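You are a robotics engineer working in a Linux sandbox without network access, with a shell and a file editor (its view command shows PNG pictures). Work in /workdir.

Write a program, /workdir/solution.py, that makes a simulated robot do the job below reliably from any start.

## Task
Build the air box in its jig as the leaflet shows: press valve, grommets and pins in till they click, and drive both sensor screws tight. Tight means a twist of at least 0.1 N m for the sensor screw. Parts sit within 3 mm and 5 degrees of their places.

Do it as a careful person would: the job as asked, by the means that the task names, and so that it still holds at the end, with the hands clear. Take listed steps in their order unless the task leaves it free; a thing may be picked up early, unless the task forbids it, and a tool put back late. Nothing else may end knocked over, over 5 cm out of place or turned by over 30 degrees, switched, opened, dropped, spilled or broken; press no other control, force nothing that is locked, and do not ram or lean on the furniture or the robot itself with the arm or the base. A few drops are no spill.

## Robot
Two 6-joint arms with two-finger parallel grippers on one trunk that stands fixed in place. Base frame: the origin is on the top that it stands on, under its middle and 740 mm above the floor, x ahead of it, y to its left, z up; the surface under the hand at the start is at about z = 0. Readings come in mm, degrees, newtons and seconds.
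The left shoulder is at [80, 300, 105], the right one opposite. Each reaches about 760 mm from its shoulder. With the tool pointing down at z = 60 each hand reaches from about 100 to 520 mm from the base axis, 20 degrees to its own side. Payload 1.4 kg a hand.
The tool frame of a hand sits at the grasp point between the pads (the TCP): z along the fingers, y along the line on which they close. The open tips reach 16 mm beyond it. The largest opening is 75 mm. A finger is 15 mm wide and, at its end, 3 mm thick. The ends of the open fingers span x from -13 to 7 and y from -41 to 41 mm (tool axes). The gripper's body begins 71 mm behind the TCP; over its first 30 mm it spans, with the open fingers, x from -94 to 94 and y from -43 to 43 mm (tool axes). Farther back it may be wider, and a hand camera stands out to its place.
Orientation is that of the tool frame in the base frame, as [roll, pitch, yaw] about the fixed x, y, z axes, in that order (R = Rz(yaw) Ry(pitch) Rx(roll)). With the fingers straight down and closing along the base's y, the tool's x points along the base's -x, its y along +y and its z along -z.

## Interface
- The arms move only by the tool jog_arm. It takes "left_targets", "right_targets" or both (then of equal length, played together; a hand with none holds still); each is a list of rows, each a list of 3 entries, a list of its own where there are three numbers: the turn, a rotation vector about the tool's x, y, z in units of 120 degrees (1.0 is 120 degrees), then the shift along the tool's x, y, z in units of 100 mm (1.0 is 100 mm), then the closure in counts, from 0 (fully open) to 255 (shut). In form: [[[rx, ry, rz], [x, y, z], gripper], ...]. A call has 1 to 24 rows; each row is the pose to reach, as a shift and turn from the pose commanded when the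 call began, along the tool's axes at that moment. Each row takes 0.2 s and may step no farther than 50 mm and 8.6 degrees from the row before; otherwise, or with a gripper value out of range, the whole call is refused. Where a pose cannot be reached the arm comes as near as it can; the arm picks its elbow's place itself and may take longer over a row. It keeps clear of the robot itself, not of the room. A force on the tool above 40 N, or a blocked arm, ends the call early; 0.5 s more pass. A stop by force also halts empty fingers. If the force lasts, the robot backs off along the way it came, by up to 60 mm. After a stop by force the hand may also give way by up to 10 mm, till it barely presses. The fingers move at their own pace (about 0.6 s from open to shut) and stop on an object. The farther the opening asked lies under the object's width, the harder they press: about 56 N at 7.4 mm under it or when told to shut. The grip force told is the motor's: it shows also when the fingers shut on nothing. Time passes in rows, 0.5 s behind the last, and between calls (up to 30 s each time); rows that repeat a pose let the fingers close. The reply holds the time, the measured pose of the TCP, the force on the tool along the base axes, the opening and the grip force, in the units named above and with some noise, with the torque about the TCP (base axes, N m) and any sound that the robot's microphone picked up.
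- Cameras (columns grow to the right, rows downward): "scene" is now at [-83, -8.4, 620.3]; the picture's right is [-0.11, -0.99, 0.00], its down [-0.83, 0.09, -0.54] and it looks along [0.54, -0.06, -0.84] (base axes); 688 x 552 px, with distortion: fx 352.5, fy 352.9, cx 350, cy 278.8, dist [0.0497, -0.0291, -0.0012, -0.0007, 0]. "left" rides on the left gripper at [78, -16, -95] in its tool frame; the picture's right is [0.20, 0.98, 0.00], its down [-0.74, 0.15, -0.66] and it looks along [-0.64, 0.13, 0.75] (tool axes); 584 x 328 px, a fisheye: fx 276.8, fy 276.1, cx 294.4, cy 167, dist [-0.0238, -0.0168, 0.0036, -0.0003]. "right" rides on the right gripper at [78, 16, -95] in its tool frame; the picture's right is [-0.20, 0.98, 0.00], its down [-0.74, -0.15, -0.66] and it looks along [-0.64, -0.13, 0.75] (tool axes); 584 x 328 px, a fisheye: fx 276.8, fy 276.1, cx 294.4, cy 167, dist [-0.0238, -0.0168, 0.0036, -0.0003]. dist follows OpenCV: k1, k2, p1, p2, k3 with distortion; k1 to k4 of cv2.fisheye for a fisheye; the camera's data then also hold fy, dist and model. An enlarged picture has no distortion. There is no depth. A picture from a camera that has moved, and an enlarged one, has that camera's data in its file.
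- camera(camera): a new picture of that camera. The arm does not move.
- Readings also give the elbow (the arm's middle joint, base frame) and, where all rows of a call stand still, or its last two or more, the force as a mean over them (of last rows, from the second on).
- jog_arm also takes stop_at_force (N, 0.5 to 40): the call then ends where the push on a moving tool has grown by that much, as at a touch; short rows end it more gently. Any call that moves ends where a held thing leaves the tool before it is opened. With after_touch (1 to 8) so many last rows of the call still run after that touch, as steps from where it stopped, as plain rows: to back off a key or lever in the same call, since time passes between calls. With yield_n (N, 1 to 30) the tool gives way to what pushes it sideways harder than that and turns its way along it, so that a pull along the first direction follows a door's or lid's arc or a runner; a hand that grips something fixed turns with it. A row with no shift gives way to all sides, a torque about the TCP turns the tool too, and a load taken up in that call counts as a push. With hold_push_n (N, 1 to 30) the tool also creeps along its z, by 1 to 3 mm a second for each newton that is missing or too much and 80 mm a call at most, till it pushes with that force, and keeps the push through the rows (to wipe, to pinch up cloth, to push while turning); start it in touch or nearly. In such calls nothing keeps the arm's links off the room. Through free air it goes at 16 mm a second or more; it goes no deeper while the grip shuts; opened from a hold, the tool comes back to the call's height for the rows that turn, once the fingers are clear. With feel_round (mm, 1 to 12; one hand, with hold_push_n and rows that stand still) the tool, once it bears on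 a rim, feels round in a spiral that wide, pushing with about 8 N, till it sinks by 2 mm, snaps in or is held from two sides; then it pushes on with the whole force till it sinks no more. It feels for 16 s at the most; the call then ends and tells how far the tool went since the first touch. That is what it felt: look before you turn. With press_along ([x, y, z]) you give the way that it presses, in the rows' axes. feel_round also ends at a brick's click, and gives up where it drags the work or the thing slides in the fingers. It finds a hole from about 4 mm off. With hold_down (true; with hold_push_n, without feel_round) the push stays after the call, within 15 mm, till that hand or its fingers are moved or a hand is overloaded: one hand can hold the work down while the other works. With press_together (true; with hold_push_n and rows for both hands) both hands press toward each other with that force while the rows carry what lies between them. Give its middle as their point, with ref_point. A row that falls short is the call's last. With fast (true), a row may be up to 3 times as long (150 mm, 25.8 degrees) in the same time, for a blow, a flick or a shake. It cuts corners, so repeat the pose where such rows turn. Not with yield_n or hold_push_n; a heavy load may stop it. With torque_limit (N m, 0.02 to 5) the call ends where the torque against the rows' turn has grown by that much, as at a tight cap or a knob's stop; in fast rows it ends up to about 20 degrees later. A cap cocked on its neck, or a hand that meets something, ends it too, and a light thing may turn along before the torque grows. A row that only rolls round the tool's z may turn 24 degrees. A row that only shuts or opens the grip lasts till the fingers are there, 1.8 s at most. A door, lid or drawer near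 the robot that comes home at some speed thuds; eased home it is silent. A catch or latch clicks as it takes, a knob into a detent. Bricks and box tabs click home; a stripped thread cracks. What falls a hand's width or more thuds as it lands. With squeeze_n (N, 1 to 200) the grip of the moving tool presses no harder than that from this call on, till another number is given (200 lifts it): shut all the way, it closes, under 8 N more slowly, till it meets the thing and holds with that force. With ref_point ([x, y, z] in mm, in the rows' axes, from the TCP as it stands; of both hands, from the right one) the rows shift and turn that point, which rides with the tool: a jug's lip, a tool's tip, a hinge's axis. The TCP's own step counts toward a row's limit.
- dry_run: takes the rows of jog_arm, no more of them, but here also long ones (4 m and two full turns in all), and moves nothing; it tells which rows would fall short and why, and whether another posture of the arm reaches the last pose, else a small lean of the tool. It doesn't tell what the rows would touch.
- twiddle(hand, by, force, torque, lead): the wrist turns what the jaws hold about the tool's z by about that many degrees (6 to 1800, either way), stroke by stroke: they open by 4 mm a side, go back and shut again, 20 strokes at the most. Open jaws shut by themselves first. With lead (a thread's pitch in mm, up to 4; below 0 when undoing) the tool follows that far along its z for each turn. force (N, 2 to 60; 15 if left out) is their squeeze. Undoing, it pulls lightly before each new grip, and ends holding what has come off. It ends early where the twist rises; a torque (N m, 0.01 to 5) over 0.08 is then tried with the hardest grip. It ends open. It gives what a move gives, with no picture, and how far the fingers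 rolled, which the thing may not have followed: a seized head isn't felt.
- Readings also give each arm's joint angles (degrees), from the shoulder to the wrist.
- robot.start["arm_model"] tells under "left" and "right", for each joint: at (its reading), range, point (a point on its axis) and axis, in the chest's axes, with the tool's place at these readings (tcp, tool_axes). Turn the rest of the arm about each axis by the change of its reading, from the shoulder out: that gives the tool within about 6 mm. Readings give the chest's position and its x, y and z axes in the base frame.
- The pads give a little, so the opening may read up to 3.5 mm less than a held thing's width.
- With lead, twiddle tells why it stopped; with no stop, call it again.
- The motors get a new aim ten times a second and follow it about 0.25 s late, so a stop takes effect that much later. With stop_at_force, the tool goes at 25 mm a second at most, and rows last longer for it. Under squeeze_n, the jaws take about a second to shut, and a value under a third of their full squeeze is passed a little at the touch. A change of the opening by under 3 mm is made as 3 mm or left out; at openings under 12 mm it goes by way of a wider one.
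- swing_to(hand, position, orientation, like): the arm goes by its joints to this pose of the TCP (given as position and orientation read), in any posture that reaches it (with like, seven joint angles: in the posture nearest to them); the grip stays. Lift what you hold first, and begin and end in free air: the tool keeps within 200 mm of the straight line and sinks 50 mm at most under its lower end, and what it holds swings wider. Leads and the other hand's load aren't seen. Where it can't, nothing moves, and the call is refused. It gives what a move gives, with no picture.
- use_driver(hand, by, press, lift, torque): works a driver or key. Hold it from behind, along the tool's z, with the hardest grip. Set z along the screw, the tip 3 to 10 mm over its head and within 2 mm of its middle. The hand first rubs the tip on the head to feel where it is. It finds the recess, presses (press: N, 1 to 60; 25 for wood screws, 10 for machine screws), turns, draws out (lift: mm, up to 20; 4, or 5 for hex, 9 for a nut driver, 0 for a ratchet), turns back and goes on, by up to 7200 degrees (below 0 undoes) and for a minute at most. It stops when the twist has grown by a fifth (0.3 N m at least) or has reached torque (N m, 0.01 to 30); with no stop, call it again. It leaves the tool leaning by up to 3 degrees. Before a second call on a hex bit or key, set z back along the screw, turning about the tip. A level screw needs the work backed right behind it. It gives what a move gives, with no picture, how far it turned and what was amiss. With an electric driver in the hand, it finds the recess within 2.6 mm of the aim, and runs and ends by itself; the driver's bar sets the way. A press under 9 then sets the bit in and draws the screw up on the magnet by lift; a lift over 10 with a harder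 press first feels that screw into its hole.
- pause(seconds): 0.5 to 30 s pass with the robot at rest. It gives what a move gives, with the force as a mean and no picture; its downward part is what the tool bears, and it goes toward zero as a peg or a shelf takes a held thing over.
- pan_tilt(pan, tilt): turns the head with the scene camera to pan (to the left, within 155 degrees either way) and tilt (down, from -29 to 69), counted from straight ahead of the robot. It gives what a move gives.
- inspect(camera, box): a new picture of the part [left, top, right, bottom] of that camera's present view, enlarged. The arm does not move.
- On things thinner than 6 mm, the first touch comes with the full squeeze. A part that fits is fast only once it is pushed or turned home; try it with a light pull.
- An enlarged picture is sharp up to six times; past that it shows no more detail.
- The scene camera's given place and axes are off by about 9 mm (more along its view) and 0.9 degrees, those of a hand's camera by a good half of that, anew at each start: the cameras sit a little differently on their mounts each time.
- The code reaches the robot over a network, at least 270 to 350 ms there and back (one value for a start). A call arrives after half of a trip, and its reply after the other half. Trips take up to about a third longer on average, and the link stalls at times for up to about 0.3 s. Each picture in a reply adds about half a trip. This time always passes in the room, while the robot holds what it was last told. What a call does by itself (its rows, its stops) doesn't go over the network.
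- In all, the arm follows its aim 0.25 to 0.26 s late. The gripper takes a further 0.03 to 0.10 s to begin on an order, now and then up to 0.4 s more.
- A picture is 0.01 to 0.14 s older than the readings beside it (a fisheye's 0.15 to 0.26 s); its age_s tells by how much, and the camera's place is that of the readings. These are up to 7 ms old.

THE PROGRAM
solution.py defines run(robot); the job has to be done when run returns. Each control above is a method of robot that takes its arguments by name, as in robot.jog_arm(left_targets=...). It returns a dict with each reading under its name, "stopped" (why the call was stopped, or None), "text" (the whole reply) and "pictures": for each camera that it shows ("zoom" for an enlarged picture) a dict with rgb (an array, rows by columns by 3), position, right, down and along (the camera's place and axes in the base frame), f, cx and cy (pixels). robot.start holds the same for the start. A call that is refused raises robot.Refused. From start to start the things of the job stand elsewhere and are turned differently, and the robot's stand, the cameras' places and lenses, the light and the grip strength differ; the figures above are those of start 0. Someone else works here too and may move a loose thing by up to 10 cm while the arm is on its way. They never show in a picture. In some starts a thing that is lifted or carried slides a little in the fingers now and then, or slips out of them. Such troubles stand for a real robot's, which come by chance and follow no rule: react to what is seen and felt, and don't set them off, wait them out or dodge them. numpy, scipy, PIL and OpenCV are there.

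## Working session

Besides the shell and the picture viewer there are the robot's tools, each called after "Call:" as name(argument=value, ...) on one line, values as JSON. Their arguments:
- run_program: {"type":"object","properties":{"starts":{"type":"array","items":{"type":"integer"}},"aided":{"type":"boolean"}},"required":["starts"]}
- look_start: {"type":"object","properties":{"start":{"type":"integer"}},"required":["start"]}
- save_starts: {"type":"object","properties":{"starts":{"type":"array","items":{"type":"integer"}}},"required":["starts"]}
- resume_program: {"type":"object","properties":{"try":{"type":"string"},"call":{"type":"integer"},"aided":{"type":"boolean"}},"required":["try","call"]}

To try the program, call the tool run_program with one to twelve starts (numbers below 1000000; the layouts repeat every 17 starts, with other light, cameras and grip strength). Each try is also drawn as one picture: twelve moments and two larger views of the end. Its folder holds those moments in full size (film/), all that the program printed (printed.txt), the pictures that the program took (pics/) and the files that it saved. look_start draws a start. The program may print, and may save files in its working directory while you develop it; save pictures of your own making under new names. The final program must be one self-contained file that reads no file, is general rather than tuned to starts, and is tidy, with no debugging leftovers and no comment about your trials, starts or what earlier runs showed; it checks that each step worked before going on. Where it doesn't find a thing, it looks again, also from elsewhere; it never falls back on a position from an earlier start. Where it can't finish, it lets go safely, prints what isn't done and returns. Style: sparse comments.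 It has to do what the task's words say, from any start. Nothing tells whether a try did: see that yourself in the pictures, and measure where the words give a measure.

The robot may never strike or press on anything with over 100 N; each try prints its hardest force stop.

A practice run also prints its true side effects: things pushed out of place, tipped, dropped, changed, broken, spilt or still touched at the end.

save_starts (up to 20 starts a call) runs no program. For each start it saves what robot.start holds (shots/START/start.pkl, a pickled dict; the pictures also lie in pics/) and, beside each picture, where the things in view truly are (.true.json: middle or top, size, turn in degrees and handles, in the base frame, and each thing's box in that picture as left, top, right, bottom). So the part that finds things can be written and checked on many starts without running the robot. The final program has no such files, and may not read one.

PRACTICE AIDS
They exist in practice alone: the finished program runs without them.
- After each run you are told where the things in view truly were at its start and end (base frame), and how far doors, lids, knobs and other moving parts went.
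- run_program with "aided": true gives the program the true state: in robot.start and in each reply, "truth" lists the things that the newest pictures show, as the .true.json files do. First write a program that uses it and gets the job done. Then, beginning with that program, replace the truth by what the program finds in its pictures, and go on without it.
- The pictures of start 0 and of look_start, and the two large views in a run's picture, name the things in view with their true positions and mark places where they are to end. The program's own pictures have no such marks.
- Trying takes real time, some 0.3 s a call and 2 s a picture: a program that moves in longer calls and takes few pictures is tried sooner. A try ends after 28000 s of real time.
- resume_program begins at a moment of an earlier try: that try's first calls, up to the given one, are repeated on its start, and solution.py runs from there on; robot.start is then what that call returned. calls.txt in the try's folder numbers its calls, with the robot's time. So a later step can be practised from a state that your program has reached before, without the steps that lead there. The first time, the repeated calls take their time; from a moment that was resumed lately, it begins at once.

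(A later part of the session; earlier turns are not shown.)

```bash
cd /workdir; cat dev/h.py; cat dev/w1.py; cat dev/g1.py; cat mk.sh sl.sh
```

```text
"""dev harness: logging, overlays, checkpoints"""
from lay import *
import os,time,gzip,traceback,resource
T0=time.time(); R_=[None]
def fm(x):
    if isinstance(x,np.ndarray): return '['+' '.join(f'{v:.1f}' for v in x.ravel())+']'
    if isinstance(x,(float,np.floating)): return f'{x:.2f}'
    return str(x)
def log(*a):
    with open('log.txt','a') as f: print(f'{R_[0].n if R_[0] else 0:4d}',*map(fm,a),file=f)
def things_of(r):
    t=r.get('truth',[]); return t.get('things',[]) if isinstance(t,dict) else t
class Rec:
    def __init__(s,robot): s.robot=robot; s.start=robot.start; s.Refused=robot.Refused; s.n=0; s.last=robot.start; s.truth=[]; s.t=0; R_[0]=s
    def __getattr__(s,n):
        def f(**k):
            s.n+=1
            if time.time()-T0>LIMIT[0]: raise KeyboardInterrupt('time cap')
            r=getattr(s.robot,n)(**k); s.last=r; s.t=r.get('time_s',s.t)
            if n in('inspect','camera'): s.truth=things_of(r)
            return r
        return f
def tr(part,T=None):
    """truth minus belief"""
    T=part.T if T is None else T; m=apply(T,part.shape.middle)
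    c=[t for t in R_[0].truth if NAMES.get(t['name'])==part.kind]
    if not c: return ''
    t=min(c,key=lambda t:norm(np.array(t['centre'])-m))
    tilt=angle(T[:3,2],UP)
    yaw='' if part.kind in HEADS else f" dyaw {wrap(t['yaw']-heading(T[:3,0])):.0f}"
    return f"TRUE-est {fm(np.array(t['centre'])-m)} tilt {t['tilt']}/{tilt:.0f}{yaw}"
def snap(hand,view,tag):
    os.makedirs('ov',exist_ok=True); o=hand.around()
    cv2.imwrite(f'ov/{view.n:04d}_{tag}.jpg',overlay(view,[t for t in hand.bench.things if t.kind in SHAPES and t.kind not in('pole','base')]+o[-1:],o,1.4)[...,::-1],[1,85])
def around(cls,name,before=None,after=None):
    f=getattr(cls,name)
    def g(self,*a,**k):
        x=before(self,*a,**k) if before else None
        try: r=f(self,*a,**k)
        except Exception as e:
            if after: after(self,e,x,*a,**k)
            raise
        if after: after(self,r,x,*a,**k)
        return r
    setattr(cls,name,g)
def instrument(robot):
    ok=lambda r: not isinstance(r,Exception)
    around(Hand,'locate',lambda s,v,*a: s.camera()[0],lambda s,r,T,v,o,*a: ok(r) and log('      locate',s.name[0],between(T,v.T),*[f'{x.kind[:3]}{v.support(x,o)[0]:.2f}' for x in r]))
    def pic(s,v,x,*a):
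        if not ok(v): return
        v.n=robot.n; s._v=v; os.makedirs('st',exist_ok=True)
        d={k:getattr(s,k) for k in ('name','x','P','q','way','eye','given_eye','grip','taken','grip_width','width','grey')}
        B=s.bench
        pickle.dump(dict(arm=d,held=B.things.index(s.held) if s.held else None,things=[(t.kind,t.T,t.cov,t in B.fitted) for t in B.things],truth=robot.truth,pic=dict(f=v.f,cx=v.c[0]+.5,cy=v.c[1]+.5)),open(f'st/{v.n:04d}.pkl','wb'))
    around(Arm,'picture',None,pic)
    around(Hand,'look',None,lambda s,r,x,*a,**k: ok(r) and not a and snap(s,r,s.name[0]+'_look'))
    def seen(s,r,T,p):
        log('    see',p.kind,r if not ok(r) or not r else '',between(T,p.T),'sup',s._v.support(p,s.around())[0],tr(p)); snap(s,s._v,s.name[0]+'_see')
    around(Hand,'see_part',lambda s,p:p.T,seen)
    def gauged(s,r,x,p,home):
        log('    gauge',p.kind,r,between(home,p.T),'sup',s._v.support(p,s.around())[0],tr(p)); snap(s,s._v,s.name[0]+'_gauge')
    around(Hand,'gauge',None,gauged)
    around(Hand,'see_grip',lambda s,v:s.grip,lambda s,r,G,v: (log('    grip',between(G,s.grip),'sup',s._v.support(s.held,s.around())[0] if s.held else r,'w',s.width,tr(s.held,s.T@s.grip) if s.held else ''),s._v is not v and snap(s,s._v,s.name[0]+'_grip')))
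    around(Arm,'settle',None,lambda s,r,x,*a,**k: log('      settle',r))
    around(Hand,'find_eye',None,lambda s,r,x,v: log('      eye',r,between(s.given_eye,s.eye)))
    around(Hand,'calibrate',lambda s: log('  calibrate',s.name))
    around(Hand,'sweep',lambda s,p: log('  sweep',s.name,len(p),[k for k in SMALL if s.bench.missing(k)]))
    around(Hand,'pick',lambda s,p,k,sl: log('  pick',s.name,p.kind,'k',k,'at',p.middle,'tilt',round(angle(p.T[:3,2],UP)),*['slack',sl]*(sl>4)),lambda s,r,x,p,k,sl: not s.held and log('  pick ->',r,'w',s.width))
    around(Hand,'way_in',None,lambda s,r,x,p,tool,w: ok(r) and log('    way_in lean',round(angle(tool[:3,2],-UP)),'aside',norm(r[0][:3,3]-tool[:3,3]),'spare',r[1]-w))
    around(Hand,'shut',None,lambda s,r,x: log('    shut',s.width))
    around(Hand,'set_down',lambda s,T: log('  set_down',T[:3,3],'tilt',round(angle(T[:3,2],UP))))
    around(Hand,'insert',lambda s,h,seat,g: log('  insert',seat.kind,'tilt',round(angle(g[:3,2],UP))))
    def now(s,tool,tip):
        keep=robot.truth; robot.truth=things_of(robot.last) or keep
        out=[apply(s.T,tip)-apply(tool,tip),between(tool,s.T)[3:],s.sounds.replace('heard: ',' '),tr(s.held,s.T@s.grip) if s.held else '']; robot.truth=keep
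        return out
    around(Hand,'feel_way',lambda s,tool,seat,i,d: log('  feel_way',d,'ray',tool[:3,:3]@unit(PAD-s.eye[:3,3]),'lean',round(angle(tool[:3,2],-UP))),lambda s,r,*a: log('  feel_way ->',r,s.clicked))
    around(Hand,'tap',None,lambda s,r,x,tool,tip,d,u: log('    tap',*now(s,tool,tip)))
    around(Hand,'stir',None,lambda s,r,x,tool,tip,*a: log('    stir',*now(s,tool,tip)))
    around(Hand,'press',None,lambda s,r,x,tool,tip,most: log('    press',most,r,*now(s,tool,tip)))
    around(Hunch,'felt',None,lambda s,r,x,off,stop: log('   felt',off,'P',r,'err',s.weights@s.errors))
    around(Hand,'push_down',lambda s,p,f,h: log('  push_down',s.name,p.kind,f,h))
    around(Hand,'turn_screw',lambda s,c,h,t,height,n,push: log('  turn_screw',s.name,'h',height,'strokes',n,'window',4*len(t),'push',push,'lean',round(angle(t[0][:3,2],-UP)*np.sign(t[0][2,0]))),lambda s,r,*a: log('  turn_screw ->',r))
    def stroked(s,r,x,path,opening,*a):
        e=between(s.model(path[-1],s.way)[0]@pose((1,0,14)),s.T@pose((1,0,14)))[:3]; cover=s.bench.one('cover'); p=apply(inv(cover.T),apply(s.T,TIP)); low=p[p[:,2].argmin()]-(0,0,FLANGE)
        t=[t['centre'][2] for t in things_of(robot.last) if NAMES.get(t['name'])=='screw']
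        log('      back' if opening else '      stroke','w',s.width,'M',s.twist,'err',e,'tip',low,t,r)
    around(Hand,'stroke',None,stroked)
    around(Hand,'cant_in',None,lambda s,r,x,tool,d: log('    cant',*now(s,tool,s.grip[:3,3])))
    around(Job,'plan',lambda *a: time.process_time(),lambda s,r,t,p,g,sl: log('      plan',p.kind,p.middle,f'{time.process_time()-t:.1f}s',*([r[0]]+[f"{a.name[0]}{angle(GRIPS[p.kind].poses[k][:3,2],-UP):.0f}" for a,k,T in r[1]] if r and ok(r) else [r])))
    def surveyed(s,r,x):
        log('  survey',r or '',*[f'MISSING {k}' for k in (*PLATES,*LARGE,*SMALL) if s.missing(k)])
        full=robot.truth
        for t in s.loose(*LARGE,*SMALL):
            robot.truth=s._truth; d=tr(t)
            c=[u for u in s._truth if NAMES.get(u['name'])==t.kind]
            if not c or min(norm(np.array(u['centre'])-t.middle) for u in c)>3: log('    found',t.kind,t.middle,d)
    around(Bench,'survey',None,surveyed)
    around(Bench,'find_table',lambda s,m: setattr(s,'_truth',robot.truth))
    def called(s,r,x,*a,**k):
        ex=[l for l in robot.last['text'].splitlines() if not l.startswith(('left_','right_','time_s','chest','head','truth','left joints','right joints','stops so far'))]
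        if ex or not ok(r): log('    TEXT',str(ex[:3])[:200],r or '')
    around(Arm,'call',None,called)
    around(Job,'recover',lambda s: log('  recover'))
    import builtins; p=builtins.print
    def pr(*a,**k):
        if 'file' not in k:
            log('!!',*a)
            if sys.exc_info()[1]: log('   at',*[f.name for f in traceback.extract_tb(sys.exc_info()[2]) if f.name!='g']); isinstance(sys.exc_info()[1],Setback) or log('CRASH',traceback.format_exc()[-900:])
        p(*a,**k)
    builtins.print=pr

import glob as G
def rundir(run): return f'/workdir/runs/{run}' if isinstance(run,str) else sorted(G.glob(f'/workdir/runs/*_start{run}'))[-1]
def picfile(run,n):
    run=rundir(run); calls=[int(l.split()[0]) for l in open(run+'/calls.txt') if 'inspect' in l]
    files=sorted(G.glob(run+'/pics/*_zoom.png'),key=lambda f:int(os.path.basename(f).split('_')[0]))
    return files[calls.index(n)-len(calls)]
def restore(run,n):
    file=picfile(run,n); run=rundir(run)
    d=pickle.load(open(f'{run}/st/{n:04d}.pkl','rb'))
    class R: start=pickle.load(open('/workdir/shots/0/start.pkl','rb'))
    job=Job(R); b=job.bench; b.things=[]
    for k,T,c,f in d['things']:
        t=Thing(SHAPES[k],T,k); t.cov=c; b.things.append(t)
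        if f: b.fitted.append(t)
    h=job.hands[d['arm']['name']=='right']; h.__dict__.update(d['arm']); h.held=b.things[d['held']] if d['held'] is not None else None
    p=d['pic']; p['rgb']=cv2.imread(file)[...,::-1].copy()
    def picture(*a):
        v=View(p,None); v.T,v.cov,_=h.camera(); h._v=v; return v
    h.picture=picture; R_[0]=R; R.truth=d['truth']; R.n=n; h.job=job
    return h,picture()

class _P(pickle.Pickler):
    def persistent_id(s,o):
        if isinstance(o,Rec): return 'robot'
        if isinstance(o,Shape):
            for k,v in SHAPES.items():
                if v is o: return k
        if isinstance(o,View): return 'none'
def checkpoint(robot,job,i):
    os.makedirs('cp',exist_ok=True)
    for t in job.bench.things: t.relief=None
    with gzip.open(f'cp/{i}.pkl','wb',1) as f: _P(f).dump((job,robot.n))
def load(robot,path):
    class U(pickle.Unpickler):
        def persistent_load(s,k): return robot if k=='robot' else None if k=='none' else SHAPES[k]
    return U(gzip.open(path)).load()
def verdict(robot):
    T=things_of(robot.inspect(camera='scene',box=[0,0,688,552]))
    s=int(os.getcwd().split('start')[-1].split('_')[0]); dx,dy=SHIFT[s%17]
    for t in T:
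        if t['name'] in NAMES: log('END',NAMES[t['name']],np.array(t['centre'])-(335+dx,-100+dy,0),t['yaw'],t['tilt'],t['foot_top_z'])
def mosaic(robot,job):
    if not robot.start.get('truth'): return
    s=int(os.getcwd().split('start')[-1].split('_')[0]); f=f'/workdir/mos/{s}.pkl'
    if any(int(os.path.basename(g)[:-4])%17==s%17 for g in G.glob('/workdir/mos/*.pkl')): return
    job.recover(); tiles=[]; T=[]
    for b in [[0,0,688,552]]+[[x,y,x+120,y+96] for x in np.linspace(0,568,6).tolist() for y in (182,274,365,456)]:
        r=robot.inspect(camera='scene',box=b); p=dict(r['pictures']['zoom']); p['rgb']=cv2.imencode('.png',p['rgb'])[1]; tiles.append((b,p)); T+=things_of(r)
    pickle.dump(dict(start=robot.start,truth=T,tiles=tiles),open(f,'wb'))
def main(robot,cp=None,last=99,skip=()):
    robot=Rec(robot); first=0
    if cp: job,robot.n=load(robot,cp); first=int(os.path.basename(cp)[:-4])
    else: job=Job(robot)
    instrument(robot)
    try:
        for i,(name,step) in list(enumerate(job.steps()))[first:last+1]:
            if i in skip: continue
            if i==0: mosaic(robot,job)
            checkpoint(robot,job,i)
            log('STEP',i,name,f'robot {robot.t:.0f}s real {time.time()-T0:.0f}s cpu {time.process_time():.0f}s mem {resource.getrusage(0).ru_maxrss//1024}')
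            if not job.persist(step,TRIES[0]): log('GAVE UP',name); break
        else: checkpoint(robot,job,i+1); log('STEP',i+1,'end',f'robot {robot.t:.0f}s real {time.time()-T0:.0f}s cpu {time.process_time():.0f}s')
        if last==99: job.finish()
        verdict(robot)
    except BaseException: log('CRASH',traceback.format_exc()[-1500:])
TRIES=[3]; LIMIT=[5400]
from p1 import *
def built(s):
    job=Job(R); b=job.bench; b.things+=plates(s)[:3]; b.things+=job.finished_box()
    c=b.one('cover')
    for seat in SEATS:
        if seat.kind in('pin','grommet','screw'): b.things.append(Thing(SHAPES[seat.kind],job.home(seat),seat.kind))
    return job,b
OUT=np.array([[6.6,0,9],[6.5,0,15.5],[-4,0,15.5],[-7.5,0,12],[-29,0,-12.3]])
def span(lean):
    p=np.linspace(OUT[:-1],OUT[1:],60).reshape(-1,3)@ry(180+lean).T
    low=p[:,2].min(); u=p[p[:,2]<low+1.6,0]
    return u.min(),u.max(),low
def windows(arm,foot,ground,lean,back,tilt,elbow):
    u0,u1,low=span(lean); u=min((u0+u1)/2,u0+back) if lean>20 else (u0+u1)/2
    outward = unit(np.cross(foot - (60, 300 * arm.side, 0), UP))
    start=pose((-u,0,-low),ry(180+lean))
    tools=np.array([pose(foot,rot(tilt*outward)@rz(-y))@start for y in range(0,360,4)])
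    for T in tools: T[2,3]+=foot[2]-apply(T,np.vstack([OUT[:4]+(0,s*7,0) for s in(-1,1)]))[:,2].min()
    q=arm.reach(tools)
    good=(leeway(q)>1.5)&(leeway(arm.reach(tools+9*RISE))>0)&(np.nan_to_num(q[:,2])>elbow)
    if good.any(): good[good]=(ground.clearance(arm,q[good],ROUND_SCREW,care=-1)>-.6)&(crowding(arm,q[good])>75)
    best=0;n=0
    for i in range(180):
        n=n+1 if good[i%90] and (n==0 or np.abs(q[i%90]-q[(i-1)%90]).max()<20) else int(good[i%90]); best=max(best,n)
    return 4*max(best-1,0)
if __name__=='__main__':
  print('spans',[(l,float(round(span(l)[1]-span(l)[0],1))) for l in range(-20,65,5)])
  leans=list(range(-20,61,5))
  print(' '*22,' '.join(f'{l:3d}' for l in leans))
  for s in (0,2,3,4,5,8,9):
    job,b=built(s); c=b.one('cover')
    for hole in SCREW_HOLES:
        foot=apply(c.T,(*hole,FLANGE)); screw=min(b.all('screw'),key=lambda t:norm(t.middle-foot)); g=b.ground(screw)
        for arm in job.hands:
            w=[max(windows(arm,foot,g,l,4,t,40) for t in (0,4,8)) for l in leans]
            if max(w): print(f'{s} {hole[0]:4d} {arm.name[0]} r{norm(foot[:2]-(60,300*arm.side)):.0f}'.ljust(22),' '.join(f'{x:3d}' if x else '  .' for x in w))
import sys
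from h import *
ims=[]
for a in sys.argv[1:]:
    s,n=map(int,a.split(':'))
    h,v=restore(s,n); b=h.bench; job=h.job
    c=b.one('cover'); homes=[c.T@pose(x.at) for x in SEATS if x.kind=='screw']
    look=v.ground(v.size/2,homes[0][2,3]); home=min(homes,key=lambda T:norm(v.project(T[:3,3])-v.size/2))
    part=min(b.all('screw'),key=lambda t:norm(t.middle-home[:3,3]))
    h.locate(v,h.around(),(part,)); others=h.around()
    home=min([c.T@pose(x.at) for x in SEATS if x.kind=='screw'],key=lambda T:norm(T[:3,3]-home[:3,3]))
    part.cov=spread((.5,.5,4,1.5,1.5,.1))
    out=[]
    for z in np.r_[-7.5:4.6:1.5]:
        sup=fit_best(v,part,others,[raised(home,z)]); out.append((sup,z,part.T))
    print(a,' '.join(f'{z}:{s_:.2f}/{between(home,T)[2]:.1f}' for s_,z,T in out))
    sup,z,part.T=max(out,key=lambda o:o[0]); print('  best',fm(between(home,part.T)),tr(part),'sensor',tr(b.one('sensor')),'cover',tr(c))
    o=overlay(v,[part,b.one('sensor')],others,1.5); p=(v.project(part.middle)*1.5).astype(int); ims.append(cv2.resize(o[max(p[1]-150,0):p[1]+150,max(p[0]-150,0):p[0]+150],(500,500)))
cv2.imwrite('/workdir/pics/m.png',np.hstack(ims)[...,::-1])
#!/bin/bash
# mk.sh [RUN STEP [LAST]] : writes the dev solution.py; prints the call to resume at
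cd /workdir
if [ -n "$1" ] && [ "$1" != - ]; then d=$(ls -d runs/$(printf %03d $((10#$1)))_*); cp="'/workdir/$d/cp/$2.pkl'"; echo $d; grep "STEP $2 " $d/log.txt; else cp=None; fi
cat > solution.py <<F
import os, sys
os.environ['OPENBLAS_NUM_THREADS'] = os.environ['OMP_NUM_THREADS'] = '1'
sys.path.insert(0, '/workdir/dev')
import h
def run(robot):
    h.main(robot, $cp, ${3:-99})
F
#!/bin/bash
# sl.sh START FROM [EVERY]: compact stroke log
d=$(ls -d /workdir/runs/*_start$1 | tail -1)
awk -v a=$2 '$1>=a' $d/log.txt | grep -v -E "locate|settle" | grep -v -E "TEXT \['stops so far[^']*'\]" | awk -v e=${3:-8} '/ stroke /{k++; if(k%e==0 || /None/ || $4>11.5 || $4<7)print; next} / back /{if(/None/)print; next} {print}' | sed -E 's/  +/ /g' | cut -c1-190
```

```bash
cd /workdir; grep -n "^def \|^class \|    def " src/d_vision.py src/g_find.py src/a_geom.py; sed -n '/^def refine/,$p' src/d_vision.py
```

```text
src/d_vision.py:6:def hidden(eye, points, things):
src/d_vision.py:14:class View:
src/d_vision.py:17:    def __init__(self, picture, T):
src/d_vision.py:26:    def tones(self):
src/d_vision.py:31:    def project(self, points):
src/d_vision.py:35:    def inside(self, pixels, border=3):
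src/d_vision.py:38:    def ground(self, pixels, height=0.):
src/d_vision.py:44:    def scale(self, point):
src/d_vision.py:48:    def covered(self, things):
src/d_vision.py:58:    def visible(self, thing, others=(), most=500, border=3):
src/d_vision.py:68:    def normals(self, points, tangents):
src/d_vision.py:73:    def nearest_edges(self, pixels, normals, sigma):
src/d_vision.py:91:    def edge_distances(self):
src/d_vision.py:104:    def edge_maps(self, blur):
src/d_vision.py:111:    def scores(self, points, tangents, shifts, blur, in_pixels=False):
src/d_vision.py:122:    def support(self, thing, others=(), within=1.5):
src/d_vision.py:133:def grid(reach, step):
src/d_vision.py:139:def edge_rows(view, thing, points, tangents, sigma):
src/d_vision.py:151:def refine(pairs, free, others=(), sigmas=(5, 3, 3, 1.5, 1.5, 1), means=None):
src/d_vision.py:184:def search(view, thing, others, reach, turns=(0,), keep=1, frame=None):
src/d_vision.py:204:def best_of(found, count):
src/d_vision.py:208:def aim_view(view, things, others, reach, rolls=(0,)):
src/d_vision.py:229:def fit_best(view, thing, others, starts, bias=0.):
src/d_vision.py:244:def scattered(T, cov, count):
src/g_find.py:15:def tints(view):
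src/g_find.py:20:def grey_point(view, otherwise=(0, 0, 0)):
src/g_find.py:27:def coloured(view, kind, grey):
src/g_find.py:32:def widened(mask, pixels):
src/g_find.py:36:def marked(view, kind, grey, others):
src/g_find.py:48:def from_above(view, mask, height=0.):
src/g_find.py:53:def peaks(values, radius, least):
src/g_find.py:61:def doubt(kind):
src/g_find.py:66:class Head:
src/g_find.py:69:    def __init__(self, robot):
src/g_find.py:73:    def picture(self, centre=None, radius=0.):
src/g_find.py:85:class Bench:
src/g_find.py:88:    def __init__(self, robot):
src/g_find.py:95:    def all(self, *kinds):
src/g_find.py:98:    def one(self, kind):
src/g_find.py:101:    def loose(self, *kinds):
src/g_find.py:104:    def missing(self, kind):
src/g_find.py:107:    def ground(self, *without, extra=()):
src/g_find.py:110:    def jostle(self):
src/g_find.py:115:    def on_table(self, points):
src/g_find.py:119:    def survey(self):
src/g_find.py:139:    def find_table(self, mat):
src/g_find.py:145:    def find_unknown(self, wide):
src/g_find.py:152:    def find_plates(self, wide, grey):
src/g_find.py:182:    def find_large(self, wide, kind, grey):
src/g_find.py:203:    def still_there(self, view, part, grey):
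src/g_find.py:214:    def tiles(self, wide):
src/g_find.py:229:    def find_small(self, views, closer, grey, fingers=(), skip=()):
src/g_find.py:250:    def seeds(self, view, kind, grey, ground, others):
src/g_find.py:270:    def lying_at(view, pixel, rest, shape, ground):
src/g_find.py:281:    def match(self, view, kind, pixel, ground, others):
src/g_find.py:306:    def colour_share(view, thing, grey, others):
src/a_geom.py:22:def rot(vector):
src/a_geom.py:26:def rotvec(R):
src/a_geom.py:30:def rx(a):
src/a_geom.py:35:def ry(a):
src/a_geom.py:40:def rz(a):
src/a_geom.py:45:def pose(p=(0, 0, 0), R=None):
src/a_geom.py:53:def inv(T):
src/a_geom.py:57:def apply(T, points):
src/a_geom.py:61:def unit(v):
src/a_geom.py:65:def wrap(a):
src/a_geom.py:69:def shifted(T, v):
src/a_geom.py:73:def raised(T, height):
src/a_geom.py:77:def nudged(T, d):
src/a_geom.py:82:def between(A, B):
src/a_geom.py:87:def angle(u, v):
src/a_geom.py:91:def turn_onto(u, v):
src/a_geom.py:95:def heading(v):
src/a_geom.py:99:def spread(sigmas, R=np.eye(3)):
def refine(pairs, free, others=(), sigmas=(5, 3, 3, 1.5, 1.5, 1), means=None):
    """Moves the free views and things so that each (view, thing) pair agrees; gives the joint covariance.

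    A list among the free ones holds views from the same camera pose.
    """
    groups = [x if isinstance(x, list) else [x] for x in free]
    free = [group[0] for group in groups]
    start = means or [x.T for x in free]
    prior = np.zeros((6 * len(free),) * 2)
    for k, x in enumerate(free):
        prior[6 * k:6 * k + 6, 6 * k:6 * k + 6] = np.linalg.inv(x.cov + 1e-8 * np.eye(6))
    H = prior
    for n, sigma in enumerate(sigmas):
        if n in (0, len(sigmas) // 2):
            edges = [view.visible(thing, others) for view, thing in pairs]
        H, g = prior.copy(), prior @ np.concatenate([between(x.T, T) for x, T in zip(free, start)])
        for (view, thing), (points, tangents) in zip(pairs, edges):
            if len(points) < 5:
                continue
            world, rate, offsets, weight = edge_rows(view, thing, points, tangents, sigma)
            J = np.zeros((len(points), len(H)))
            for k, x in enumerate(free):
                sign = (thing in groups[k]) - (view in groups[k])
                if sign:
                    J[:, 6 * k:6 * k + 6] = sign * np.c_[rate, np.cross(world - x.T[:3, 3], rate) * DEG]
            H += J.T @ (J * weight[:, None])
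            g += J.T @ (weight * offsets)
        for group, d in zip(groups, np.linalg.solve(H, g).reshape(-1, 6)):
            for x in group:
                x.T = nudged(x.T, d)
    return np.linalg.inv(H)


def search(view, thing, others, reach, turns=(0,), keep=1, frame=None):
    """The best matching poses of a thing, as (score, pose), among shifts in a frame's plane and turns about its z.

    Without a frame, the shifts are level and the turns are about the thing's middle.
    """
    start, found = thing.T, []
    frame = pose(thing.middle) if frame is None else frame
    scale = view.scale(thing.middle)
    step = max(2.5 / scale, reach / 10)
    shifts = grid(reach, step) @ frame[:3, :2].T
    for turn in turns:
        thing.T = frame @ pose(R=rz(turn)) @ inv(frame) @ start
        points, tangents = view.visible(thing, others, 150, -int(reach * scale))
        scores = view.scores(apply(thing.T, points), tangents @ thing.T[:3, :3].T, shifts, max(2, round(.7 * step * scale)))
        scores -= .02 * norm(shifts, axis=1) / reach
        found.append((scores.max(), shifted(thing.T, shifts[scores.argmax()])))
    thing.T = start
    return sorted(found, key=lambda c: -c[0])[:keep]


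def best_of(found, count):
    return [x for _, x in sorted(found, key=lambda c: -c[0])[:count]]


def aim_view(view, things, others, reach, rolls=(0,)):
    """Turns a view's camera so that known things fall on their edges; reach is in degrees."""
    pixels = reach * DEG * view.f
    step = max(3., pixels / 14)
    shifts, start, found = grid(pixels, step), view.T, []
    parts = [(t, *view.visible(t, others, 250, -int(pixels))) for t in things]
    points = np.vstack([apply(t.T, p) for t, p, _ in parts])
    tangents = np.vstack([u @ t.T[:3, :3].T for t, _, u in parts])
    if len(points) < 20:
        return 0.
    stride = 1 + len(points) // 400
    centre = np.r_[(view.size / 2 - view.c) / view.f, 1]
    for roll in rolls:
        view.T = start @ pose(R=rot(unit(centre) * roll))
        scores = view.scores(points[::stride], tangents[::stride], shifts, max(2, round(.7 * step)), True)
        moved = centre + np.r_[shifts[scores.argmax()] / view.f, 0]
        found.append((scores.max(), view.T @ pose(R=turn_onto(moved, centre))))
    score, view.T = max(found, key=lambda c: c[0])
    return score


def fit_best(view, thing, others, starts, bias=0.):
    """Refines a thing from each of these poses and keeps the one that the picture bears out best.

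    With a bias, a pose that lies far from the first one has to be that much better for each mm or degree.
    """
    results, wide = [], max(1, min(view.scale(thing.middle) / 4, thing.shape.radius / 8))
    for thing.T in starts:
        refine([(view, thing)], [thing], others, (3 * wide, 3 * wide, 2 * wide, 1.5 * math.sqrt(wide), 1.5, 1))
        results.append((*view.support(thing, others), thing.T))
    enough = max(count for _, count, _ in results) / 2 + 1
    results = [(support * min(1, count / enough), T) for support, count, T in results]
    support, thing.T = max(results, key=lambda r: r[0] - bias * min(10, norm(between(starts[0], r[1]))))
    return support


def scattered(T, cov, count):
    rng = np.random.default_rng(0)
    return [T] + [nudged(T, d) for d in rng.multivariate_normal(np.zeros(6), cov, count)]
```

```bash
cd /workdir; ls runs | tail -12; ./sl.sh 157 350 6 | head -90
```

```text
034_start146
034_start148
035_start153
035_start154
035_start155
035_start156
035_start157
035_start158
035_start160
035_start161
035_start163
035_start165
 350 gauge screw True [0.0 -0.2 -1.0 -0.4 0.1 0.0] sup 0.78 TRUE-est [-1.2 0.5 0.9] tilt 0/0
 350 STEP 15 tighten a screw robot 734s real 924s cpu 118s mem 290
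 354 gauge screw True [-0.1 0.1 -0.3 0.0 0.0 0.0] sup 0.84 TRUE-est [-0.4 0.5 0.3] tilt 0/0
 354 turn_screw right h 6.67 strokes 24 window 40 push 5 lean 10
 373 stroke w 9.60 M 0.05 err [0.2 2.1 -3.6] tip [-60.7 4.2 1.3] [144.0, 145.0] True
 385 stroke w 9.60 M 0.07 err [-0.2 2.3 -3.2] tip [-60.5 3.8 1.8] [144.0, 145.0] True
 397 stroke w 9.60 M 0.09 err [-0.2 1.9 -3.5] tip [-60.2 3.9 1.0] [143.0, 145.0] True
 409 stroke w 9.30 M 0.09 err [-0.4 1.8 -3.4] tip [-60.3 3.8 0.7] [143.0, 145.0] True
 412 turn_screw -> False
 416 gauge screw True [-0.1 0.1 -2.6 0.4 -0.3 -0.0] sup 0.83 TRUE-est [0.6 0.5 0.4] tilt 0/1
 416 turn_screw right h 4.42 strokes 89 window 36 push 5 lean -5
 429 TEXT ['stops so far: 1, the hardest at 40 N', 'stopped in row 10 (right hand): the force on the tool passed its limit at 40 N (the readings are from after the stop); the commanded pose 
 429 back w 15.60 M 0.06 err [-3.4 2.7 2.0] tip [-49.0 -0.6 3.0] [142.0, 145.0] None
 435 TEXT ['stops so far: 2, the hardest at 40 N', 'stopped in row 7 (right hand): the force on the tool passed its limit at 40 N (the readings are from after the stop); the commanded pose i
 435 stroke w 9.30 M -0.10 err [-3.8 1.5 1.2] tip [-48.6 -1.4 1.4] [142.0, 145.0] None
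 438 stroke w 9.30 M 0.13 err [-3.2 0.5 1.4] tip [-47.8 -2.5 0.8] [142.0, 145.0] True
 450 stroke w 9.60 M 0.10 err [-2.9 0.6 2.3] tip [-48.0 -2.1 0.6] [142.0, 145.0] True
 462 stroke w 9.60 M 0.10 err [-2.5 1.7 2.9] tip [-49.1 -1.7 0.7] [141.0, 145.0] True
 474 stroke w 9.60 M 0.09 err [-2.5 1.4 3.2] tip [-48.8 -1.7 0.7] [140.0, 145.0] True
 486 stroke w 9.60 M 0.09 err [-2.9 0.8 3.5] tip [-48.2 -2.1 0.8] [140.0, 145.0] True
 498 stroke w 9.30 M 0.08 err [-2.9 0.8 3.5] tip [-48.2 -2.1 0.7] [139.0, 145.0] True
 510 stroke w 9.00 M 0.18 err [-2.9 0.7 3.9] tip [-48.1 -2.1 1.1] [139.0, 145.0] True
 522 stroke w 9.30 M 0.20 err [-2.9 0.7 4.1] tip [-48.1 -2.0 1.4] [139.0, 145.0] True
 534 stroke w 9.00 M 0.17 err [-3.2 1.3 4.2] tip [-48.7 -2.4 1.5] [139.0, 145.0] True
 546 stroke w 9.00 M 0.24 err [-3.1 1.4 4.1] tip [-48.8 -2.2 1.4] [139.0, 145.0] True
 549 turn_screw -> True
 553 gauge screw True [-0.2 0.3 -6.0 0.4 -0.6 0.0] sup 0.84 TRUE-est [0.4 0.5 -0.0] tilt 0/1
 553 STEP 16 tighten a screw robot 1288s real 3061s cpu 132s mem 290
 557 gauge screw True [-0.2 0.1 -0.1 -0.2 -0.6 0.0] sup 0.86 TRUE-est [-0.7 0.6 0.4] tilt 0/1
 557 turn_screw right h 6.86 strokes 16 window 56 push 5 lean 7
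 577 stroke w 9.30 M 0.09 err [-0.1 -3.5 -0.1] tip [4.8 1.4 2.0] [139.0, 144.0] True
 589 stroke w 9.60 M 0.10 err [0.3 -3.2 0.4] tip [4.3 1.4 1.4] [139.0, 143.0] True
 599 CRASH Traceback (most recent call last):
 File "/workdir/dev/h.py", line 173, in main
 if not job.persist(step,TRIES[0]): log('GAVE UP',name); break
 ~~~~~~~~~~~^^^^^^^^^^^^^^^
 File "/workdir/src/i_job.py", line 23, in persist
 step()
 ~~~~^^
 File "/workdir/src/i_job.py", line 286, in tighten
 tight = hand.turn_screw(cover, hole, tools, max(height, 0), math.ceil(turn / (4 * len(tools) - 10)), push)
 File "/workdir/dev/h.py", line 39, in g
 try: r=f(self,*a,**k)
 ~^^^^^^^^^^^^^
 File "/workdir/src/h_hands.py", line 589, in turn_screw
 self.fingers(ROUND_SCREW)
 ~~~~~~~~~~~~^^^^^^^^^^^^^
 File "/workdir/src/e_arm.py", line 280, in fingers
 self.play([self.aim], [opening])
 ~~~~~~~~~^^^^^^^^^^^^^^^^^^^^^^^
 File "/workdir/src/e_arm.py", line 259, in play
 self.call('jog_arm', **{self.name + '_targets': targets})
 ~~~~~~~~~^^^^^^^^^^^^^^^^^^^^^^^^^^^^^^^^^^^^^^^^^^^^^^^^
 File "/workdir/src/h_hands.py", line 68, in call
 super().call(control, **arguments)
 ~~~~~~~~~~~~^^^^^^^^^^^^^^^^^^^^^^
 File "/workdir/dev/h.py", line 39, in g
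 try: r=f(self,*a,**k)
 ~^^^^^^^^^^^^^
 File "/workdir/src/e_arm.py", line 231, in call
 reply = getattr(self.robot, control)(**arguments)
 File "/workdir/dev/h.py", line 18, in f
 if time.time()-T0>LIMIT[0]: raise KeyboardInterrupt('time cap')
 ^^^^^^^^^^^^^^^^^^^^^^^^^^^^^^^^^^^
KeyboardInterrupt: time cap
```

```bash
cd /workdir; cat dev/ed.py; cat dev/p1.py | head -40; grep -n "def plates" -A14 dev/lay.py; grep -n "def distance" -A12 src/b_shape.py; ls runs/035_start157; tail -5 runs/035_start157/printed.txt | cut -c1-300
```

```text
def sub(f,a,b):
    f='/workdir/src/'+f.replace('.py','')+'.py' if '/' not in f else f
    s=open(f).read(); assert s.count(a)==1,(f,s.count(a),a); open(f,'w').write(s.replace(a,b))
def cut(f,a,b,new):
    """replace from a up to (not including) b"""
    f='/workdir/src/'+f.replace('.py','')+'.py' if '/' not in f else f
    s=open(f).read(); i=s.index(a); j=s.index(b,i+1) if b else len(s); open(f,'w').write(s[:i]+new+s[j:])
from lay import *
import time
class R: start=pickle.load(open('/workdir/shots/0/start.pkl','rb'))
def show(legs,kind):
    out=[]
    for n,(a,k,T) in enumerate(legs):
        G=GRIPS[kind].poses[k]
        out.append(f"{a.name[0]}{angle(G[:3,2],-UP):.0f}"+(f"@{T[:2,3].round().astype(int).tolist()}".replace(' ','') if n<len(legs)-1 else ''))
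    return ' '.join(out)
def scene(s):
    job=Job(R); b=job.bench
    b.things+=plates(s)[:3]+[x for x in map(from_truth,truth(s)) if x]
    for t in truth(s):
        if t['name'] not in NAMES and 'driver' not in t['name']:
            x=Shape(50); x.block(-t['size'][0]/2,t['size'][0]/2,-t['size'][1]/2,t['size'][1]/2,0,t['foot_top_z'][1]); b.things.append(Thing(x.done(),pose((*t['centre'][:2],0),rz(t['yaw'])),'x'))
    dx,dy=SHIFT[s]; b.mat[105:275,(1100-700+dy)//4:(1100+500+dy)//4]=True
    return job,b
if __name__=='__main__':
  for s in map(int,sys.argv[1:]):
    t0=time.time(); job,b=scene(s); jig=b.one('jig'); out=[]
    for t in list(job.in_the_way()):
        out.append('mv'+t.kind[:3]); r=job.plan(t,job.spots(t),2.5)
        if r is None: out.append(f'!!clear {t.kind}'); continue
        t.T=r[1][-1][2]
    for seat in SEATS:
        c=b.loose(seat.kind)
        if not c: continue
        t=c[0]; goal=job.home(seat)
        r=job.plan(t,job.goals(seat),2.5); g=b.ground(t)
        if r is None:
            out.append(f'!!{t.kind}{t.middle.round()}({[int(np.isfinite(grip_costs(a,t.kind,T,g,*h)).sum()) for T,h in ((t.T,()),(goal,(seat.push,seat.lift))) for a in job.hands]})')
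        elif r[0]>11 or len(r[1])>1: out.append(f'{t.kind[:3]} {r[0]:.0f} '+show(r[1],t.kind)+(' TILT' if angle(r[1][-1][2][:3,2],UP)>2 else ''))
        t.T=goal; b.fitted.append(t)
    print(s,f'{time.time()-t0:.0f}s',' | '.join(out),flush=True)
21:def plates(s):
22-    dx,dy=SHIFT[s%17]
23-    return [Thing(SHAPES[k],pose((x+dx,y+dy,0),rz(-90)),k) for k,x,y in (('jig',335,-100),('rack',295,205),('stand',295,-390))]+[Thing(SHAPES['pole'],pose(),'pole')]
120:    def distance(self, points, beyond=40.):
121-        """How far each point is outside the solids, up to beyond; below zero inside."""
122-        out = np.full(len(points), beyond)
123-        i, j = np.nonzero(norm(points[:, None] - self.balls[:, :3], axis=2) < self.balls[:, 3] + beyond)
124-        planes = self.planes[j]
125-        gaps = np.einsum('nkc,nc->nk', planes[..., :3], points[i]) - planes[..., 3]
126-        np.minimum.at(out, i, gaps.max(1, initial=-1e9))
127-        return out
128-
129-
130-class Thing:
131-    """A shape at a pose; cov is how far that pose may be off."""
132-
calls.txt
cp
film
film.png
log.txt
ov
pics
printed.txt
solution.py
st
```

```bash
cd /workdir/dev; time python w1.py; cd ..; grep -h "turn_screw r\|turn_screw l" runs/035_*/log.txt
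```

```text
spans [(-20, 4.9), (-15, 6.3), (-10, 9.2), (-5, 11.2), (0, 12.1), (5, 12.3), (10, 11.2), (15, 8.6), (20, 7.8), (25, 7.7), (30, 7.9), (35, 9.7), (40, 14.3), (45, 32.3), (50, 37.6), (55, 13.7), (60, 7.5)]
                       -20 -15 -10  -5   0   5  10  15  20  25  30  35  40  45  50  55  60
0  -53 r r374            4  20  12   4   8   8   .   .   .   .   .   .   .   .   .   .   .
0   -5 l r481           44  16   .   .   .   .   .   8  12  16  16  20  20  20  16   .   .
0   -5 r r343           92  96 100 100 100 104  68  60  52  48  40   4   .   .   .   .   .
2  -53 r r315            4  20  12  20  20  20  12   .   .   .   .   .   .   .   .   .   .
2   -5 l r566            .   .   .   .   .   .   .   .   .   .   .   .   4   .   .   .   .
2   -5 r r294          104 108 112 112 116 116  96  72  64  56  44   .   .   .   .   .   .
3  -53 l r280            8  20  12  20  24  20  12   .   .   .   .   .   .   .   .   .   .
3   -5 l r275           60  68  68  76  92 136 112  80  68  56  40   .   .   .   .   .   .
4  -53 r r280            8  20  12  20  24  20  12   .   .   .   .   .   .   .   .   .   .
4   -5 r r275           60  68  68  76  92 136 112  80  68  56  40   .   .   .   .   .   .
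5  -53 l r279           16  24  20  24  24  20  12   .   .   .   .   .   .   .   .   .   .
5   -5 l r291           68  80  76  92 104 108 100  72  64  32  16   8   4  12   4   .   .
5   -5 r r575            .   .   .   .   .   .   .   .   .   .   .   .   .   4   .   .   .
8  -53 l r338            .   .   4   8  12  12   8   .   .   .   .   .   .   .   .   .   .
8   -5 l r368           64  72  68  76  76  48  28  40  36  24  20  20  20  28  20   .   .
8   -5 r r449           52  52  44   .  20  24  28  28  28  28  16  16  16  12   4   .   .
9  -53 r r303            4  20  12  20  20  20  12   .   .   .   .   .   .   .   .   .   .
9   -5 l r499           28   .   .   .   .   .   .   4   8  12  12  16  12   .   .   .   .
9   -5 r r273           96 100 104 100 104 108 108  80  68  60  48   8   4   8   4   .   .
 365   turn_screw left h 6.89 strokes 39 window 28 push 5 lean 12
 463   turn_screw left h 4.02 strokes 47 window 56 push 5 lean -55
 511   turn_screw right h 2.83 strokes 41 window 52 push 5 lean -7
 566   turn_screw right h 1.73 strokes 39 window 44 push 5 lean -7
 606   turn_screw left h 0.46 strokes 23 window 48 push 5 lean -55
 636   turn_screw right h 0.16 strokes 20 window 48 push 5 lean -7
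 662   turn_screw right h 0.90 strokes 27 window 48 push 5 lean -7
 687   turn_screw left h 2.69 strokes 120 window 24 push 5 lean 12
 354   turn_screw right h 6.67 strokes 24 window 40 push 5 lean 10
 416   turn_screw right h 4.42 strokes 89 window 36 push 5 lean -5
 557   turn_screw right h 6.86 strokes 16 window 56 push 5 lean 7
 417   turn_screw left h 6.94 strokes 19 window 48 push 5 lean -55
 479   turn_screw right h 4.38 strokes 68 window 44 push 5 lean -7
 533   turn_screw left h 3.13 strokes 49 window 48 push 5 lean -55
 594   turn_screw left h 0.57 strokes 24 window 48 push 5 lean -55
 621   turn_screw right h 0.86 strokes 27 window 48 push 5 lean -7
 653   turn_screw right h 1.34 strokes 32 window 48 push 5 lean -7
 678   turn_screw right h 0.89 strokes 31 window 44 push 5 lean -8
 702   turn_screw right h 8.79 strokes 19 window 48 push 7 lean -7
 730   turn_screw left h 0.96 strokes 59 window 28 push 7 lean 16
 461   turn_screw right h 6.87 strokes 16 window 56 push 5 lean 0
real	0m6.629s
user	0m6.508s
sys	0m0.222s
```

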